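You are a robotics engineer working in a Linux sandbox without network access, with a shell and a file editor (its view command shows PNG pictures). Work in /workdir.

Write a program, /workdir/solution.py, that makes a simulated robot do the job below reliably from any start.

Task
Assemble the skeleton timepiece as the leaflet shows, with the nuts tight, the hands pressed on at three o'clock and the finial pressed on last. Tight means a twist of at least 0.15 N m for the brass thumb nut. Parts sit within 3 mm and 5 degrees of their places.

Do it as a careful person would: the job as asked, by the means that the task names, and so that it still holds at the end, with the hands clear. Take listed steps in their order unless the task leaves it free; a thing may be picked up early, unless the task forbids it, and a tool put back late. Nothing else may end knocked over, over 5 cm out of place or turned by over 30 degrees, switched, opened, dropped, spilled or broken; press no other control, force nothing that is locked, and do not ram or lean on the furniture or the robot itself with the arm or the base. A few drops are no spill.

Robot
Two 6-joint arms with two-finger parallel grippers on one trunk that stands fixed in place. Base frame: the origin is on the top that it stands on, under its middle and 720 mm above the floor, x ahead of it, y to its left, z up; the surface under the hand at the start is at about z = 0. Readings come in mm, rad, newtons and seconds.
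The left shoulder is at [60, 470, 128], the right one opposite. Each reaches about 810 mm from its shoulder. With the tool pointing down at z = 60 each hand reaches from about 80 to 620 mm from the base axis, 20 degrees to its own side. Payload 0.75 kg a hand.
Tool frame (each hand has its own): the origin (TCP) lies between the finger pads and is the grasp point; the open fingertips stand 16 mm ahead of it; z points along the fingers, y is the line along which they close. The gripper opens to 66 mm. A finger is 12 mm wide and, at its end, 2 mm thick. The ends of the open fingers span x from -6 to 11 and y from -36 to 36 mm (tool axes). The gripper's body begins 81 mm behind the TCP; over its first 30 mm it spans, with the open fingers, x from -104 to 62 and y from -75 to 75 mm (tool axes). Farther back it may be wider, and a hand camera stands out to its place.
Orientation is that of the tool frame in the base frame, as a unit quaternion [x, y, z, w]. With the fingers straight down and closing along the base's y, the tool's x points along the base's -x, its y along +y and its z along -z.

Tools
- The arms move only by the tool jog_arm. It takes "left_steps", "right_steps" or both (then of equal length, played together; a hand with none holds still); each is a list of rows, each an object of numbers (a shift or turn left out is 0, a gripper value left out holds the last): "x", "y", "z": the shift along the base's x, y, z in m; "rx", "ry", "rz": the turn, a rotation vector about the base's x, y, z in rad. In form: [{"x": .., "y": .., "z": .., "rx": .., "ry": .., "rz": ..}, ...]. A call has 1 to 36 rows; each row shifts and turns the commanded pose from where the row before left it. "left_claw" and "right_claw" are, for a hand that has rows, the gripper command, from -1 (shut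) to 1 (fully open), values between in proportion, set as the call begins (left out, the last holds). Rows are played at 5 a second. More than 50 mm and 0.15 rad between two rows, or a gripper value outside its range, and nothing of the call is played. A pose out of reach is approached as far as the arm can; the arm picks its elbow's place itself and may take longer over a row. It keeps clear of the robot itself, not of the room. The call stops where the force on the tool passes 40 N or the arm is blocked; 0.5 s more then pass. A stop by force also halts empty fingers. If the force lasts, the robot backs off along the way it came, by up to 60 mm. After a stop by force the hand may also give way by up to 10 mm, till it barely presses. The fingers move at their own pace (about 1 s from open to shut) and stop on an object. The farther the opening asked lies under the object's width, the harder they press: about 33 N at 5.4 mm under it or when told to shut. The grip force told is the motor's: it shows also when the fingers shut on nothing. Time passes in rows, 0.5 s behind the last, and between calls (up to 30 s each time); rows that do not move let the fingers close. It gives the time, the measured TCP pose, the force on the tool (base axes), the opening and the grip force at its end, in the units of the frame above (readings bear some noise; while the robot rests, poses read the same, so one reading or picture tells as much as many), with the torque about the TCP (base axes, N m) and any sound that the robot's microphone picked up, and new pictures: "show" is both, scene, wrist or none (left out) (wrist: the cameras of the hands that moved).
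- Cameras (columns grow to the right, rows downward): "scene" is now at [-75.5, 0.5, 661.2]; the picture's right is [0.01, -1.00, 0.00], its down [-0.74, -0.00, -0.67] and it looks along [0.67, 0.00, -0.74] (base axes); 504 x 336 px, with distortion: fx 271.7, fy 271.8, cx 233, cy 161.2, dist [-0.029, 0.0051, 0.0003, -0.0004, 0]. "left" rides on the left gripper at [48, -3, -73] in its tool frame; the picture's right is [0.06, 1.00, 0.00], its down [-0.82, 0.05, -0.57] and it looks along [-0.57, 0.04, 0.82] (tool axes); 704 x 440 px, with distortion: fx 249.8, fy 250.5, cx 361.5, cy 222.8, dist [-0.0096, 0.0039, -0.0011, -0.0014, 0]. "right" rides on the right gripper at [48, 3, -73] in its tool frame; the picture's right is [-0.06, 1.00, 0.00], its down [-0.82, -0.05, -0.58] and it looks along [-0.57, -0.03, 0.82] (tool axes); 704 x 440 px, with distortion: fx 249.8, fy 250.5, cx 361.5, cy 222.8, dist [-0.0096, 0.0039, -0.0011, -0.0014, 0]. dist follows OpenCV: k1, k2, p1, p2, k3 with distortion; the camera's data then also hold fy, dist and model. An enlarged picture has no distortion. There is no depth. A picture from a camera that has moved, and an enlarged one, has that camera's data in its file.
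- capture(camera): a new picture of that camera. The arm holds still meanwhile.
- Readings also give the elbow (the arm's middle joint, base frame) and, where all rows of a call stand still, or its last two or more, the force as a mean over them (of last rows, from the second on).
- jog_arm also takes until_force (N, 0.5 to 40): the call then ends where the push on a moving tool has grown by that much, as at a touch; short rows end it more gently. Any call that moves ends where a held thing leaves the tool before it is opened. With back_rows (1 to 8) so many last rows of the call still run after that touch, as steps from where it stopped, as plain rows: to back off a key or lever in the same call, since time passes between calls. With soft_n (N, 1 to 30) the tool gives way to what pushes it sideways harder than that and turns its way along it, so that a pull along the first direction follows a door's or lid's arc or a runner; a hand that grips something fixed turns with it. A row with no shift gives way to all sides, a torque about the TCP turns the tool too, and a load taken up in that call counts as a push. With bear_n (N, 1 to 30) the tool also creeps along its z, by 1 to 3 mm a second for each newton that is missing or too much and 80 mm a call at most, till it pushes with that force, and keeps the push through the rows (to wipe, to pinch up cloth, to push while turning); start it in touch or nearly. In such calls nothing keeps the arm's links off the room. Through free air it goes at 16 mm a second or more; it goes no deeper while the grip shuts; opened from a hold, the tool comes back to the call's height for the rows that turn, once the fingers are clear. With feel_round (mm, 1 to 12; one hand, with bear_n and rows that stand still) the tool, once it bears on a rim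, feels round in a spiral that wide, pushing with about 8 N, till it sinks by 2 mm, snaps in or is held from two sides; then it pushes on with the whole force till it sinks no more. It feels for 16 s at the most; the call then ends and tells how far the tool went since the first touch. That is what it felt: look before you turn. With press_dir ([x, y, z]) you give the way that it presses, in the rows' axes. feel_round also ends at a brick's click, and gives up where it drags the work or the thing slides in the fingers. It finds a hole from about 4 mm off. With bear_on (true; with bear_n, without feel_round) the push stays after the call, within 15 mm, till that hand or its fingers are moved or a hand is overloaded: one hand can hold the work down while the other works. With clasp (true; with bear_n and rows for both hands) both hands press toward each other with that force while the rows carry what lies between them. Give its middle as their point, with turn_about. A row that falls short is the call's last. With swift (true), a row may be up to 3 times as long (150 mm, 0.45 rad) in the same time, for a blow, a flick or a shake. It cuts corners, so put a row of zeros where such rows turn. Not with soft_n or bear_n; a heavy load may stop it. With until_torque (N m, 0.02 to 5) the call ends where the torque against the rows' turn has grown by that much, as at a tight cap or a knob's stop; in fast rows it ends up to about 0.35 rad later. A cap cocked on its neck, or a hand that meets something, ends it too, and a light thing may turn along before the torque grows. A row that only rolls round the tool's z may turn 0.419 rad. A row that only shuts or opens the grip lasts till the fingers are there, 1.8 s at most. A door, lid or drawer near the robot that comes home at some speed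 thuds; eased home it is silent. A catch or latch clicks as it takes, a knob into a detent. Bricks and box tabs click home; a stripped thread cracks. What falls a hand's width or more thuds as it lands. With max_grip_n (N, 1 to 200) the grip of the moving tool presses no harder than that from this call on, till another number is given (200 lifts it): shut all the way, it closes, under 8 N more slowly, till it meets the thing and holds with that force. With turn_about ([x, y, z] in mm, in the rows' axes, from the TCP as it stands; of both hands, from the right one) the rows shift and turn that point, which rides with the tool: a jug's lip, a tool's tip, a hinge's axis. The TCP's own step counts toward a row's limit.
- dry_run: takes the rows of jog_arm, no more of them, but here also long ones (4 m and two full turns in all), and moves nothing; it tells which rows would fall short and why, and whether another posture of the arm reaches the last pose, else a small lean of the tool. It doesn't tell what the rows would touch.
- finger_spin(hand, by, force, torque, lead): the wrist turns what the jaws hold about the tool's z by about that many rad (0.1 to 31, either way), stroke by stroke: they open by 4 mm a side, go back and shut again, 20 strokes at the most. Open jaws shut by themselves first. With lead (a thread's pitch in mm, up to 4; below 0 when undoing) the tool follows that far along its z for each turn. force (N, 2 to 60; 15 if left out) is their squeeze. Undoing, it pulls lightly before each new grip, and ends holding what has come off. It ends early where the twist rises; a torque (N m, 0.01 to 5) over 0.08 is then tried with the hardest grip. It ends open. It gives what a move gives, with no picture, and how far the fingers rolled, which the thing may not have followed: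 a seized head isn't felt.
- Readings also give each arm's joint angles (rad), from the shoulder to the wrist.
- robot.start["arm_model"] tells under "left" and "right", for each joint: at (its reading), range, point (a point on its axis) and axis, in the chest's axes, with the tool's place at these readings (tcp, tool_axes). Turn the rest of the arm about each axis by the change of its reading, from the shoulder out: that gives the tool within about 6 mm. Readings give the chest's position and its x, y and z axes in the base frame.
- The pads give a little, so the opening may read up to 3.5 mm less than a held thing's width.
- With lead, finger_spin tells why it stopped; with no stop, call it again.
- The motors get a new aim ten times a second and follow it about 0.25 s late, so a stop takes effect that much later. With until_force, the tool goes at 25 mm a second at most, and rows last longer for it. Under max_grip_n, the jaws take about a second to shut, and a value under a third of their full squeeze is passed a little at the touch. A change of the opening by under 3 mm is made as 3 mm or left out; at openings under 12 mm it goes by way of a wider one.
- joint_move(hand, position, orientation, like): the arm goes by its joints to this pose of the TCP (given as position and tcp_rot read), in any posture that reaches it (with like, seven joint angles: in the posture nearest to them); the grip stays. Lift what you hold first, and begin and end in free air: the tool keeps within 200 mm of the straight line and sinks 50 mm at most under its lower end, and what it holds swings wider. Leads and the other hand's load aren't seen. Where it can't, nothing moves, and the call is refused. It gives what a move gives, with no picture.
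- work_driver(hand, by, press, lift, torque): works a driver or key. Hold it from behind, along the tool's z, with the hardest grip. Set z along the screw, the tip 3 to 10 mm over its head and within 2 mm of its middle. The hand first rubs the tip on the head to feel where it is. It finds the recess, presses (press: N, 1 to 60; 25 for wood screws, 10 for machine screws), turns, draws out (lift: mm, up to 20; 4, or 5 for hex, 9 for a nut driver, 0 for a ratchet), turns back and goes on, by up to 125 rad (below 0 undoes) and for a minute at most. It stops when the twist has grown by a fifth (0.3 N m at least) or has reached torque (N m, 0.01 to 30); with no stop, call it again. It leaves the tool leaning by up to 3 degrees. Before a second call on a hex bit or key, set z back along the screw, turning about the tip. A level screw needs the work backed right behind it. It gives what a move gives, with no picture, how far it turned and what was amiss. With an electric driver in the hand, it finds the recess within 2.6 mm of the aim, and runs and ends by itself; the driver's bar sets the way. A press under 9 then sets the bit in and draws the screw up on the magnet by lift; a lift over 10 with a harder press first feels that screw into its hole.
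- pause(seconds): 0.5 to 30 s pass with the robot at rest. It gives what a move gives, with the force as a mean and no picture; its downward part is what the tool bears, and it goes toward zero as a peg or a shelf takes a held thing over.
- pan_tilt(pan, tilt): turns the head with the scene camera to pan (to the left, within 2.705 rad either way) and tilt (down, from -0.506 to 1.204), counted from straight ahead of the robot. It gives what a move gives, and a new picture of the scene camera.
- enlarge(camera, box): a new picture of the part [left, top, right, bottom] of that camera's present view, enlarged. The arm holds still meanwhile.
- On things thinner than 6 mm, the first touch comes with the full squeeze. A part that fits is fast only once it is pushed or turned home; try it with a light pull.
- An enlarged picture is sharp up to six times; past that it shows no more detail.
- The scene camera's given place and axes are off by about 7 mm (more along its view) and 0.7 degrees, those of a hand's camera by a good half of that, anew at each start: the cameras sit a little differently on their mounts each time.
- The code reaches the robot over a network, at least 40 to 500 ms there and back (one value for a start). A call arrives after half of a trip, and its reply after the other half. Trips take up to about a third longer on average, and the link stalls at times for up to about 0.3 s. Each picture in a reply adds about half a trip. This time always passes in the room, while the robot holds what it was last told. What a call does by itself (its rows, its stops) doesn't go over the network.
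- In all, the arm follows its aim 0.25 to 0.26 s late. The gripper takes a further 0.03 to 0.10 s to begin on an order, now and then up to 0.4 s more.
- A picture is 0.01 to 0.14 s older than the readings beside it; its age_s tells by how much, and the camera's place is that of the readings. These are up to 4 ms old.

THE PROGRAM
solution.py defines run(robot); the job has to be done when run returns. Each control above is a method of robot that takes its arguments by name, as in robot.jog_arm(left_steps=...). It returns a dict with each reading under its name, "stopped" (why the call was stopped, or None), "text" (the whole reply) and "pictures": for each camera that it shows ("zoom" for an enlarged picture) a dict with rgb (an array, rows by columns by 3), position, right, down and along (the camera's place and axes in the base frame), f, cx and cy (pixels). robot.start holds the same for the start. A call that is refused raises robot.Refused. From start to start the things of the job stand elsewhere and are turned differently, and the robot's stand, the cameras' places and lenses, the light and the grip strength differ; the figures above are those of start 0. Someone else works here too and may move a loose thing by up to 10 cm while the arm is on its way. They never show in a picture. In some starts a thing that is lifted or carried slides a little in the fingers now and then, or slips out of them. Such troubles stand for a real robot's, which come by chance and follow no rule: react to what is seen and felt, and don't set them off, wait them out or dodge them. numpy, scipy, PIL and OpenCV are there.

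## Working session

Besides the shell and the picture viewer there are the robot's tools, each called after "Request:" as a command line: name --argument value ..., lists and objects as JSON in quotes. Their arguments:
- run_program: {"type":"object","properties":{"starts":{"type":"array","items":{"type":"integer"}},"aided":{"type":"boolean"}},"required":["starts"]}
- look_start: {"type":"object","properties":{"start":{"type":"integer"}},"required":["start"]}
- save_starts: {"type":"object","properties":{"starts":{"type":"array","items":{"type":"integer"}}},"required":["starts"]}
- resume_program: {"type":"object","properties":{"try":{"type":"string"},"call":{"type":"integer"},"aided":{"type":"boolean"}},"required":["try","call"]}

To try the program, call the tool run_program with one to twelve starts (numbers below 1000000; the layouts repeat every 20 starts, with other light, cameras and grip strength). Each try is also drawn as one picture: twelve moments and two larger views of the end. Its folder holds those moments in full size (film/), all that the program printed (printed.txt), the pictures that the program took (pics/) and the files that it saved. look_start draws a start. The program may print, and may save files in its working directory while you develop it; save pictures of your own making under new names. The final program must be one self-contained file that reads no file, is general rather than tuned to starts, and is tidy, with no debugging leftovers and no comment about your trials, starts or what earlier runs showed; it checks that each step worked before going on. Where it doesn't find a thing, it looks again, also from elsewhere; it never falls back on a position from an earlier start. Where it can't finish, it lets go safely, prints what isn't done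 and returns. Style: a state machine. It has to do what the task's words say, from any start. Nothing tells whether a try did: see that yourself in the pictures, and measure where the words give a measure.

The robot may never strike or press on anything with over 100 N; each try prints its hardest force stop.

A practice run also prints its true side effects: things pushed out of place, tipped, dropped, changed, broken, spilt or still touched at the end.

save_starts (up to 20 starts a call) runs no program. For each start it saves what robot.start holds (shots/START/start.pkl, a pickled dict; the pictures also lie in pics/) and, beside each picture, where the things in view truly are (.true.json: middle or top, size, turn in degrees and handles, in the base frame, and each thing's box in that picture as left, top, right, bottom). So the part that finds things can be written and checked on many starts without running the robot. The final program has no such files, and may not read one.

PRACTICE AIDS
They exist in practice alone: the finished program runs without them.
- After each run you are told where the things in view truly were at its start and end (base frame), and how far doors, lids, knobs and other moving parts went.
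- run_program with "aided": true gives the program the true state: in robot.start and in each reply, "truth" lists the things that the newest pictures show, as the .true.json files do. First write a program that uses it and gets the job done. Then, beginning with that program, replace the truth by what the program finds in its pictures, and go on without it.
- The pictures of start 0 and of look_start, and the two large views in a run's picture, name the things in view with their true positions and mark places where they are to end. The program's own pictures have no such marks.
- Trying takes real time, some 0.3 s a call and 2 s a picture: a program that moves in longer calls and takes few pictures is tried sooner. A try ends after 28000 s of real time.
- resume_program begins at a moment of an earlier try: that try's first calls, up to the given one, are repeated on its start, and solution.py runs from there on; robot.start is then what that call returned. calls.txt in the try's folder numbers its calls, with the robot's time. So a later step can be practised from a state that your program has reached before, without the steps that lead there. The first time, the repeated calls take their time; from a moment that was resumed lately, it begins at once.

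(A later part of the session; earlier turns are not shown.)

```bash
cd /workdir; ls; ls dev src; wc -l src/*
```

```text
dev
pics
runs
shots
solution.py
src
start0
view
dev:
__pycache__
build.py
c1.py
cal012.pkl
cal1.py
ds.py
e1.py
e2.py
e_b.py
e_body.py
e_fin.py
e_hands.py
e_ik.py
e_n.py
e_n2.py
e_n3.py
e_press.py
e_reach.py
ed.py
fing.py
geo0.py
geo1.py
geo2.py
geo3.py
geo4.py
ikp.py
j1.py
kin.py
lg.py
lib0.py
mlog.py
mont.py
n1.py
p0.pkl
p1.pkl
parts0.py
parts1.py
parts2.py
parts3.py
pfit.py
plot.py
resume.txt
sol.py
stop.txt
t1.py
t10.py
t11.py
t12.py
t13.py
t14.py
t15.py
t16.py
t17.py
t18.py
t19.py
t2.py
t20.py
t21.py
t22.py
t23.py
t24.py
t25.py
t26.py
t27.py
t28.py
t29.py
t3.py
t30.py
t4.py
t5.py
t6.py
t7.py
t8.py
t9.pkl
t9.py
tail.py
truth.py
truth20.pkl
v1.py
v2.py
v3.py
vis0.py

src:
a_geometry.py
b_shapes.py
c_picture.py
d_parts.py
e_search.py
f_arm.py
g_plate.py
h_scene.py
i_grasp.py
j_scout.py
k_handle.py
l_fasten.py
z_job.py
   103 src/a_geometry.py
   165 src/b_shapes.py
   197 src/c_picture.py
   163 src/d_parts.py
   259 src/e_search.py
   351 src/f_arm.py
    84 src/g_plate.py
   124 src/h_scene.py
   153 src/i_grasp.py
   203 src/j_scout.py
   359 src/k_handle.py
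   100 src/l_fasten.py
   214 src/z_job.py
  2475 total
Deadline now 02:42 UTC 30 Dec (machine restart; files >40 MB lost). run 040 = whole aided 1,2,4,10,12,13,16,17
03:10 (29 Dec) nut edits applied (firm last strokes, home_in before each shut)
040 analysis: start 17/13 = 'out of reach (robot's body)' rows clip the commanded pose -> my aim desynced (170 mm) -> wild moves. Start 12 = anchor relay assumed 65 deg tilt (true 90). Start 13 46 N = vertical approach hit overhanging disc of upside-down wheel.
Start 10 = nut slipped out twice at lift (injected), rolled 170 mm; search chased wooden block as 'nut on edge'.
```

```bash
cd /workdir; cat src/a_geometry.py src/b_shapes.py src/d_parts.py
```

```text
"""Assembles the skeleton timepiece with two arms and their hand cameras.

Lengths are in mm and angles in rad; a pose is a 4 x 4 matrix in the base frame.
The program is a state machine (class Job, at the end of the file).
"""
from contextlib import suppress
from enum import Enum, auto
from functools import cached_property, lru_cache
from itertools import product

import cv2
import numpy as np
from scipy.spatial.transform import Rotation

cv2.setNumThreads(1)
rad = np.radians
EX, EY, EZ = np.eye(3)


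# ---------------------------------------------------------------- geometry

def unit(v):
    v = np.asarray(v, float)
    return v / np.maximum(np.linalg.norm(v, axis=-1, keepdims=True), 1e-12)


def cross(a, b):
    a, b = np.asarray(a, float), np.asarray(b, float)
    return a[..., [1, 2, 0]] * b[..., [2, 0, 1]] - a[..., [2, 0, 1]] * b[..., [1, 2, 0]]


def rot(v):
    return cv2.Rodrigues(np.asarray(v, float))[0]


def rotvec(R):
    return Rotation.from_matrix(R[:3, :3]).as_rotvec()


def pose(p=(0, 0, 0), R=None):
    T = np.eye(4)
    T[:3, 3] = p
    if R is not None:
        T[:3, :3] = R
    return T


def turn(v):
    return pose(R=rot(v))


def raised(T, height):
    return pose(EZ * height) @ T


def inv(T):
    return pose(-T[:3, :3].T @ T[:3, 3], T[:3, :3].T)


def apply(T, X):
    return np.asarray(X, float) @ T[:3, :3].T + T[:3, 3]


def placed(poses, X):
    return X @ np.swapaxes(poses[..., :3, :3], -1, -2) + poses[..., None, :3, 3]


def square_up(M):
    u, _, v = np.linalg.svd(np.asarray(M, float))
    return u @ v


def wrap(a):
    return (a + np.pi) % (2 * np.pi) - np.pi


def angle(a, b):
    return float(np.arccos(np.clip(unit(a) @ unit(b), -1, 1)))


def heading(v):
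    return float(np.arctan2(v[1], v[0]))


def swing(a, b):
    """The shortest rotation that takes direction a to direction b."""
    axis = cross(a, b)
    if np.linalg.norm(axis) < 1e-9:
        axis = cross(a, EX if abs(unit(a)[0]) < 0.9 else EY)
    return rot(unit(axis) * angle(a, b))


def moved(T, twist, pivot):
    """T turned about a pivot by twist[:3], then shifted by twist[3:]."""
    R = rot(twist[:3])
    return pose(R @ (T[:3, 3] - pivot) + pivot + twist[3:], R @ T[:3, :3])


def ring(r, z, n, phase=0.0):
    a = (np.arange(n) + phase) * 2 * np.pi / n
    return np.c_[r * np.cos(a), r * np.sin(a), np.full(n, float(z))]


# ------------------------------------------------------------------ shapes
# A shape is a list of solids. Each solid tells where its edges lie as seen from
# an eye (points and tangents), which points it hides, and how far points are from it.

BRASS, STEEL, DARK, GROUND = range(4)


def outside(aside, z, z0, z1):
    """Signed distance from a prism, given the distance from its outline."""
    beyond = np.maximum(z0 - z, z - z1)
    return np.hypot(np.maximum(aside, 0), np.maximum(beyond, 0)) + np.minimum(np.maximum(aside, beyond), 0)


class Round:
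    """A cylinder or cone on the z axis through `at`, with or without a bore."""

    def __init__(self, colour, z0, z1, r0, r1=None, bore=0.0, edges="tbwi", at=(0, 0)):
        self.colour, self.z0, self.z1, self.bore, self.use = colour, z0, z1, bore, edges
        self.r0, self.r1 = r0, r0 if r1 is None else r1
        self.at = np.array([at[0], at[1], 0.0])

    def edges(self, eye):
        """The edges named in `use`: top rim, bottom rim, wall outline, inner rims."""
        eye = eye - self.at
        circles = [(self.r1, self.z1)] * ("t" in self.use) + [(self.r0, self.z0)] * ("b" in self.use)
        if self.bore and "i" in self.use:
            circles += [(self.bore, self.z1 if eye[2] > self.z0 else self.z0)]
        found = []
        for r, z in circles:
            X = ring(r, z, int(np.clip(3 * r + 16, 16, 64)), 0.3)
            found.append((X + self.at, unit(cross(EZ, X))))
        slope = (self.r1 - self.r0) / (self.z1 - self.z0)
        cosine = (self.r0 + slope * (eye[2] - self.z0)) / max(np.hypot(eye[0], eye[1]), 1e-6)
        if "w" in self.use and abs(cosine) < 0.98:
            n = int(np.clip((self.z1 - self.z0) / 1.5, 2, 14))
            s = (np.arange(n)[:, None] + 0.5) / n
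            for side in (-1, 1):
                a = heading(eye) + side * np.arccos(cosine)
                out = np.array([np.cos(a), np.sin(a), 0])
                A, B = out * self.r0 + EZ * self.z0, out * self.r1 + EZ * self.z1
                found.append((A + s * (B - A) + self.at, np.tile(side * unit(B - A), (n, 1))))
        return found

    def hides(self, X, eye, margin):
        X, d = X - self.at, eye - X
        dz = np.where(np.abs(d[:, 2]) < 1e-6, 1e-6, d[:, 2])
        ta, tb = (self.z0 - margin - X[:, 2]) / dz, (self.z1 + margin - X[:, 2]) / dz
        lo, hi = np.maximum(np.minimum(ta, tb), 0), np.minimum(np.maximum(ta, tb), 1)
        slope = (self.r1 - self.r0) / (self.z1 - self.z0)
        r, dr = self.r0 + margin + slope * (X[:, 2] - self.z0), slope * dz
        a = d[:, 0] ** 2 + d[:, 1] ** 2 - dr ** 2
        b = X[:, 0] * d[:, 0] + X[:, 1] * d[:, 1] - r * dr
        t = np.stack([lo, hi, np.clip(-b / np.where(a > 1e-9, a, 1e-9), lo, hi)])
        rho = np.hypot(X[:, 0] + t * d[:, 0], X[:, 1] + t * d[:, 1])
        return (lo < hi) & (rho < r + t * dr).any(0) & (rho[:2].max(0) > self.bore - margin)

    def distance(self, X):
        z = X[..., 2]
        r = np.interp(z, [self.z0, self.z1], [self.r0, self.r1])
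        return outside(np.hypot(X[..., 0] - self.at[0], X[..., 1] - self.at[1]) - r, z, self.z0, self.z1)

    def corners(self):
        return np.vstack([ring(self.r0, self.z0, 20), ring(self.r1, self.z1, 20)]) + self.at


class Hole(Round):
    """A bore through another solid: its upper rim, and as much of its lower rim as shows through it."""

    def edges(self, eye):
        top, bottom = (ring(self.r0, z, 28, 0.3) for z in (self.z1, self.z0))
        tangents, eye = unit(cross(EZ, top)), eye - self.at
        bottom = bottom + (eye - bottom) * (self.z1 - self.z0) / max(eye[2] - self.z0, 1)
        shown = np.hypot(bottom[:, 0], bottom[:, 1]) < self.r0 - 0.3
        return [(top + self.at, tangents), (bottom[shown] + self.at, tangents[shown])]


class Slab:
    """A convex outline (counter-clockwise), drawn out from z0 to z1."""
    bore = 0.0

    def __init__(self, colour, z0, z1, outline, step=1.5):
        self.colour, self.z0, self.z1, self.step = colour, z0, z1, step
        self.outline = np.c_[np.array(outline, float), np.zeros(len(outline))]
        self.sides = np.roll(self.outline, -1, axis=0) - self.outline
        self.normals = unit(cross(self.sides, EZ))

    def edges(self, eye):
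        found = []
        for A, side in zip(self.outline, self.sides):
            n = max(1, int(np.linalg.norm(side) / self.step))
            X = A + side * (np.arange(n)[:, None] + 0.5) / n
            found += [(X + EZ * z, np.tile(unit(side), (n, 1))) for z in (self.z0, self.z1)]
        return found

    def hides(self, X, eye, margin):
        N = np.vstack([self.normals, EZ, -EZ])
        limit = np.r_[(self.normals * self.outline).sum(1), self.z1, -self.z0] + margin
        rate, room = (eye - X) @ N.T, limit - X @ N.T
        t = room / np.where(np.abs(rate) < 1e-9, 1e-9, rate)
        lo, hi = np.where(rate < -1e-9, t, 0).max(1), np.where(rate >= -1e-9, t, 1).min(1)
        return np.maximum(lo, 0) < np.minimum(hi, 1)

    def distance(self, X):
        aside = (X @ self.normals.T - (self.normals * self.outline).sum(1)).max(-1)
        return outside(aside, X[..., 2], self.z0, self.z1)

    def corners(self):
        return np.vstack([self.outline + EZ * self.z0, self.outline + EZ * self.z1])


class Lines:
    """Straight edges, each given by its two ends and a count of points. They hide nothing."""
    colour = DARK

    def __init__(self, lines):
        self.found = [(np.linspace(A, B, n), np.tile(unit(np.subtract(B, A)), (n, 1))) for A, B, n in lines]

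    def edges(self, eye):
        return self.found

    def hides(self, X, eye, margin):
        return np.zeros(len(X), bool)


class Mounted:
    """A part at pose T, as a solid of the plate's shape. It has some play there, so few of its edges are used."""
    colour = None

    def __init__(self, solids, T):
        self.solids, self.T = solids, T

    def edges(self, eye):
        found = [edge for solid in self.solids if solid.colour is not None for edge in solid.edges(apply(inv(self.T), eye))]
        return [(apply(self.T, X[::3]), tangents[::3] @ self.T[:3, :3].T) for X, tangents in found]

    def hides(self, X, eye, margin):
        return hidden(self.solids, self.T, X, eye, margin)


def rectangle(half_x, half_y):
    return [(half_x, -half_y), (half_x, half_y), (-half_x, half_y), (-half_x, -half_y)]


def hidden(solids, T, X, eye, margin):
    """Which of the points X (base frame) the solids at pose T hide from the eye."""
    back = inv(T)
    X, eye = apply(back, X), apply(back, eye)
    mask = np.zeros(len(X), bool)
    for solid in solids:
        mask |= solid.hides(X, eye, margin)
    return mask


def visible_edges(solids, T, eye):
    """Edge points and tangents of a shape, in its own frame, that the eye can see, and which are firm.

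    The edges of a solid with no colour, such as a ring of teeth, show only in places.
    """
    local = apply(inv(T), eye)
    found = [(X, tangents, np.full(len(X), solid.colour is not None)) for solid in solids for X, tangents in solid.edges(local)]
    X, tangents, firm = (np.concatenate(column) for column in zip(*found))
    seen = ~hidden(solids, np.eye(4), X, local, -0.06)
    return X[seen], tangents[seen], firm[seen]


# ------------------------------------------------------------------- parts
# A part's frame has its origin in the middle of its foot and z up its bore.

class Kind:
    """A kind of part: its shape, and the bands (radius, from z, to z) where fingers may hold it.

    It is `keyed` if it matters which way it points. `plainness` tells how readily its edges
    are met in pictures, `vividness` how well its colours usually stand out. `balance` is the
    height of its centre of mass, if that is not about half way up.
    """

    def __init__(self, name, solids, bands=(), keyed=False, reversible=False, plainness=1.0, vividness=0.55, balance=None):
        self.name, self.solids, self.bands = name, solids, bands
        self.keyed, self.reversible, self.plainness, self.vividness = keyed, reversible, plainness, vividness
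        self.corners = np.vstack([solid.corners() for solid in solids])
        self.core = np.vstack([solid.corners() for solid in solids if type(solid) is Round] or [self.corners])
        self.height = self.corners[:, 2].max()
        self.centre = EZ * (self.height + self.corners[:, 2].min()) / 2
        self.balance = self.centre if balance is None else EZ * balance
        self.radius = np.linalg.norm(self.corners - self.centre, axis=1).max()
        self.sprawling = any(np.hypot(*self.corners.T[:2]).max() > 1.5 * band[0] for band in bands)
        self.lumps = [solid.corners() for solid in solids] if self.radius > 100 else [self.corners]
        self.painted = [(solid, solid.corners()) for solid in solids if solid.colour is not None]

    def distance(self, X):
        return np.minimum.reduce([solid.distance(X) for solid in self.solids])

    def ways_to_lay(self):
        """Tilts at which the part may be let go on a level, each with the tilt at which it comes to rest, and its fall."""
        degrees = np.arange(181)
        height = -(np.c_[np.sin(rad(degrees)), 0 * degrees, np.cos(rad(degrees))] @ (self.core - self.balance).T).min(1)
        near = np.clip(degrees[:, None] + np.arange(-3, 4), 0, 180)
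        rest = near[degrees, height[near].argmin(1)]
        for _ in range(6):
            rest = rest[rest]
        return [(rad(i), rad(rest[i]), height[i] - height[rest[i]]) for i in degrees
                if rest[i] == i or i % 15 == 0 and i - 8 > rest[i] == rest[min(i + 10, 180)]]


class Thing:
    """A part, or the plate, with its best known pose."""

    def __init__(self, kind, T):
        self.kind, self.T, self.mounted = kind, T, False

    @property
    def middle(self):
        return apply(self.T, self.kind.centre)


def arbor(z):
    """The steel tube of a wheel, split where its disc sits."""
    return [Round(STEEL, 0, z, 5.75, bore=2.5, edges="bwi"), Round(STEEL, z, 44, 5.75, bore=2.5, edges="twi")]


def wheel(name, colour, top, tips, roots, inner, plainness=1.0):
    disc = [Round(None, top - 2, top, tips, bore=inner, edges="tb"),
            Round(None, top - 2, top, roots, bore=inner, edges="t"),
            Round(colour, top - 2, top, (tips + roots) / 2 - 0.3, bore=inner, edges="i"),
            Round(STEEL, top - 9, top - 3, 7.5, edges="")]
    return Kind(name, arbor(top - 2) + disc, [(5.75, top, 44), (5.75, 0, top - 9)], plainness=plainness)


def pointer(name, half_width, shoulder, length):
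    blade = [(5.5, -half_width), (shoulder, -half_width), (length, 0), (shoulder, half_width), (5.5, half_width)]
    return Kind(name, [Slab(DARK, 0, 1.5, blade, 1), Round(DARK, 0, 10, 6.2, bore=2.5)], [(6.2, 0, 10)], keyed=True, plainness=0.9)


def anchor_arms():
    pieces = [(5, -2.2), (16.4, 10.9), (15.4, 14.9), (3.3, -0.1)], [(16.4, 10.9), (19.6, 18.4), (15.4, 19.4), (15.4, 14.9)]
    pieces += tuple([(-x, y) for x, y in piece[::-1]] for piece in pieces)
    return [Slab(DARK, 27.9, 31.7, piece) for piece in pieces]


def disc_mark(z, r, at=(0, 0)):
    return Round(DARK, z - 0.1, z + 0.01, r, edges="t", at=at)


BARREL = Kind("mainspring barrel", [Round(BRASS, 0, 12, 25, bore=2.5, edges="bwi"), Round(BRASS, 12, 14, 28.8, edges=""),
                                    Round(None, 12, 14, 29.8, edges="tb"), Round(None, 12, 14.01, 27.8, edges="t"),
                                    arbor(14)[1]], [(5.75, 14, 44), (25, 0, 12)], plainness=1.1, vividness=0.75, balance=9)
CENTRE = wheel("center wheel", BRASS, 19, 26.8, 24.8, 22)
THIRD = wheel("third wheel", BRASS, 23, 22.8, 20.8, 18)
FOURTH = wheel("fourth wheel", BRASS, 27, 19.8, 17.8, 15)
ESCAPE = wheel("escape wheel", STEEL, 31, 14.2, 12.2, 10, 0.87)
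ANCHOR = Kind("pallet anchor", arbor(28) + anchor_arms(), [(5.75, 32, 44), (5.75, 0, 28)], keyed=True, vividness=0.33)
STEM = Kind("bell stem", [Round(DARK, 0, 50, 8, bore=3.5)], [(8, 0, 50)], reversible=True, vividness=0.38)
PILLAR = Kind("brass pillar", [Round(BRASS, 0, 4, 9, bore=3.5), Round(BRASS, 4, 41, 7, edges="w"),
                               Round(BRASS, 41, 45, 9, bore=3.5)], [(7, 5, 40)], reversible=True, plainness=0.9)
BELL = Kind("steel bell", [Round(None, 0, 8, 26, edges="bw"), Round(STEEL, 8, 14, 24, 22, edges=""),
                           Round(STEEL, 14, 19.9, 22, 10, edges=""), disc_mark(20, 3.7)], [(26, 0, 8)],
            plainness=1.15, vividness=0.8)
BRIDGE = Kind("bridge bar", [Slab(BRASS, 0, 8, rectangle(10, 124), 3)]
              + [Hole(DARK, 0, 8, r, at=(0, y)) for r, y in ((3.4, 112), (3.1, 32), (3.4, -112))], [(10, 0, 8)], keyed=True)
NUT = Kind("brass thumb nut", [Round(BRASS, 0, 4, 7, bore=3.35, edges="bwi"), Round(None, 3.9, 4, 7, edges="t"),
                               Round(BRASS, 4, 13, 11, bore=3.35, edges=""), Round(BRASS, 12.9, 13, 11, bore=3.35, edges="i"),
                               Round(None, 4, 13, 11.5, bore=3.35, edges="tbw"),
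                               Round(None, 4, 13, 11, bore=3.35, edges="t")], [(11.5, 4, 13)], plainness=1.2, vividness=0.6)
DIAL = Kind("clock face", [Round(None, 0, 4, 6, edges=""), Round(BRASS, 4, 13, 28),
                           Round(STEEL, 13, 13.4, 27.05, edges="t"), disc_mark(13.4, 2.96)], [(28, 4, 13)], keyed=True, vividness=0.7)
HOUR = pointer("hour hand", 2.5, 11.9, 16.9)
MINUTE = pointer("minute hand", 1.5, 18.2, 26.2)
FINIAL = Kind("finial", [Round(BRASS, 0, 8.5, 6.55, bore=2.5, edges="bwi"), Round(BRASS, 8.5, 11, 6.55, 6.02, edges="tw"),
                         Round(BRASS, 11, 12.4, 6.02, 3.5, edges="w"), Round(BRASS, 12.4, 13, 3.5, 1, edges="")], [(6.5, 0, 9)],
              plainness=0.88)

# The plate's frame has its origin in the middle of the brass sheet, on top. Its pins stand in a row along y.
ROW = -22
BELL_STUD = (38, -50)
STUDS = [(ROW, 118), (ROW, -106), BELL_STUD]
TALL_PIN = (ROW, 38)
STUD_TOP, PIN_TOP, TALL_PIN_TOP = 62.7, 40, 90
MAT, TABLE, PLATE_LEVEL = 10, 0, 36


def pin(at, top):
    return [Round(STEEL, 0, top - 2, 2, edges="bw", at=at), Round(STEEL, top - 2, top, 2, 0.9, edges="tw", at=at)]


def stud(at):
    return [Round(STEEL, 0, 52, 3, edges="bw", at=at), Round(STEEL, 52, STUD_TOP - 0.6, 3, edges="w", at=at),
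            Round(STEEL, STUD_TOP - 0.6, STUD_TOP, 3, 2.4, edges="t", at=at)]


PLATE_BODY = [Slab(BRASS, -22, -5, rectangle(72.2, 134.4), 8), Slab(BRASS, -1.4, 0, rectangle(65.05, 127.55), 4)]
PLATE_POSTS = sum([pin((ROW, y), PIN_TOP) for y in (75, 4, -26, -53, -80)] + [stud(at) for at in STUDS],
                  pin(TALL_PIN, TALL_PIN_TOP))
PLATE = Kind("plate", PLATE_BODY + PLATE_POSTS, keyed=True)
KINDS = [BARREL, CENTRE, THIRD, FOURTH, ESCAPE, ANCHOR, STEM, PILLAR, BELL, NUT, DIAL, HOUR, MINUTE, FINIAL]


class Step:
    """One step of the leaflet: which part goes on which post, how high it sits, and which way it points."""

    def __init__(self, kind, post, top, height, yaw=0, fixing="SEAT", mouth=0, bore=(0, 0)):
        self.kind, self.fixing = kind, fixing
        self.tip = np.array([*post, top], float)
        self.mouth = np.array([*bore, mouth], float)
        self.seat = pose([*post, height], rot(EZ * rad(yaw))) @ pose([-bore[0], -bore[1], 0])
        self.travel = top - height - mouth
        self.bite = 1.9 if kind in (NUT, FINIAL) else 3.5


LEAFLET = [
    Step(BARREL, (ROW, 75), PIN_TOP, 0),
    Step(CENTRE, TALL_PIN, TALL_PIN_TOP, 0),
    Step(THIRD, (ROW, 4), PIN_TOP, 0),
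    Step(FOURTH, (ROW, -26), PIN_TOP, 0),
    Step(ESCAPE, (ROW, -53), PIN_TOP, 0),
    Step(ANCHOR, (ROW, -80), PIN_TOP, 0),
    Step(STEM, BELL_STUD, STUD_TOP, 0),
    *[Step(PILLAR, post, STUD_TOP, 0) for post in STUDS[:2]],
    Step(BELL, BELL_STUD, STUD_TOP, 33, mouth=17),
    Step(BRIDGE, TALL_PIN, TALL_PIN_TOP, 45, bore=(0, 32)),
    *[Step(NUT, post, STUD_TOP, 53, fixing="SCREW") for post in STUDS],
    Step(DIAL, TALL_PIN, TALL_PIN_TOP, 49, mouth=4),
    Step(HOUR, TALL_PIN, TALL_PIN_TOP, 63, yaw=-90, fixing="PRESS"),
    Step(MINUTE, TALL_PIN, TALL_PIN_TOP, 73, fixing="PRESS"),
    Step(FINIAL, TALL_PIN, TALL_PIN_TOP, 83, fixing="PRESS"),
]
BRIDGE_END = Step(BRIDGE, STUDS[1], STUD_TOP, 45, bore=(0, -112))
```

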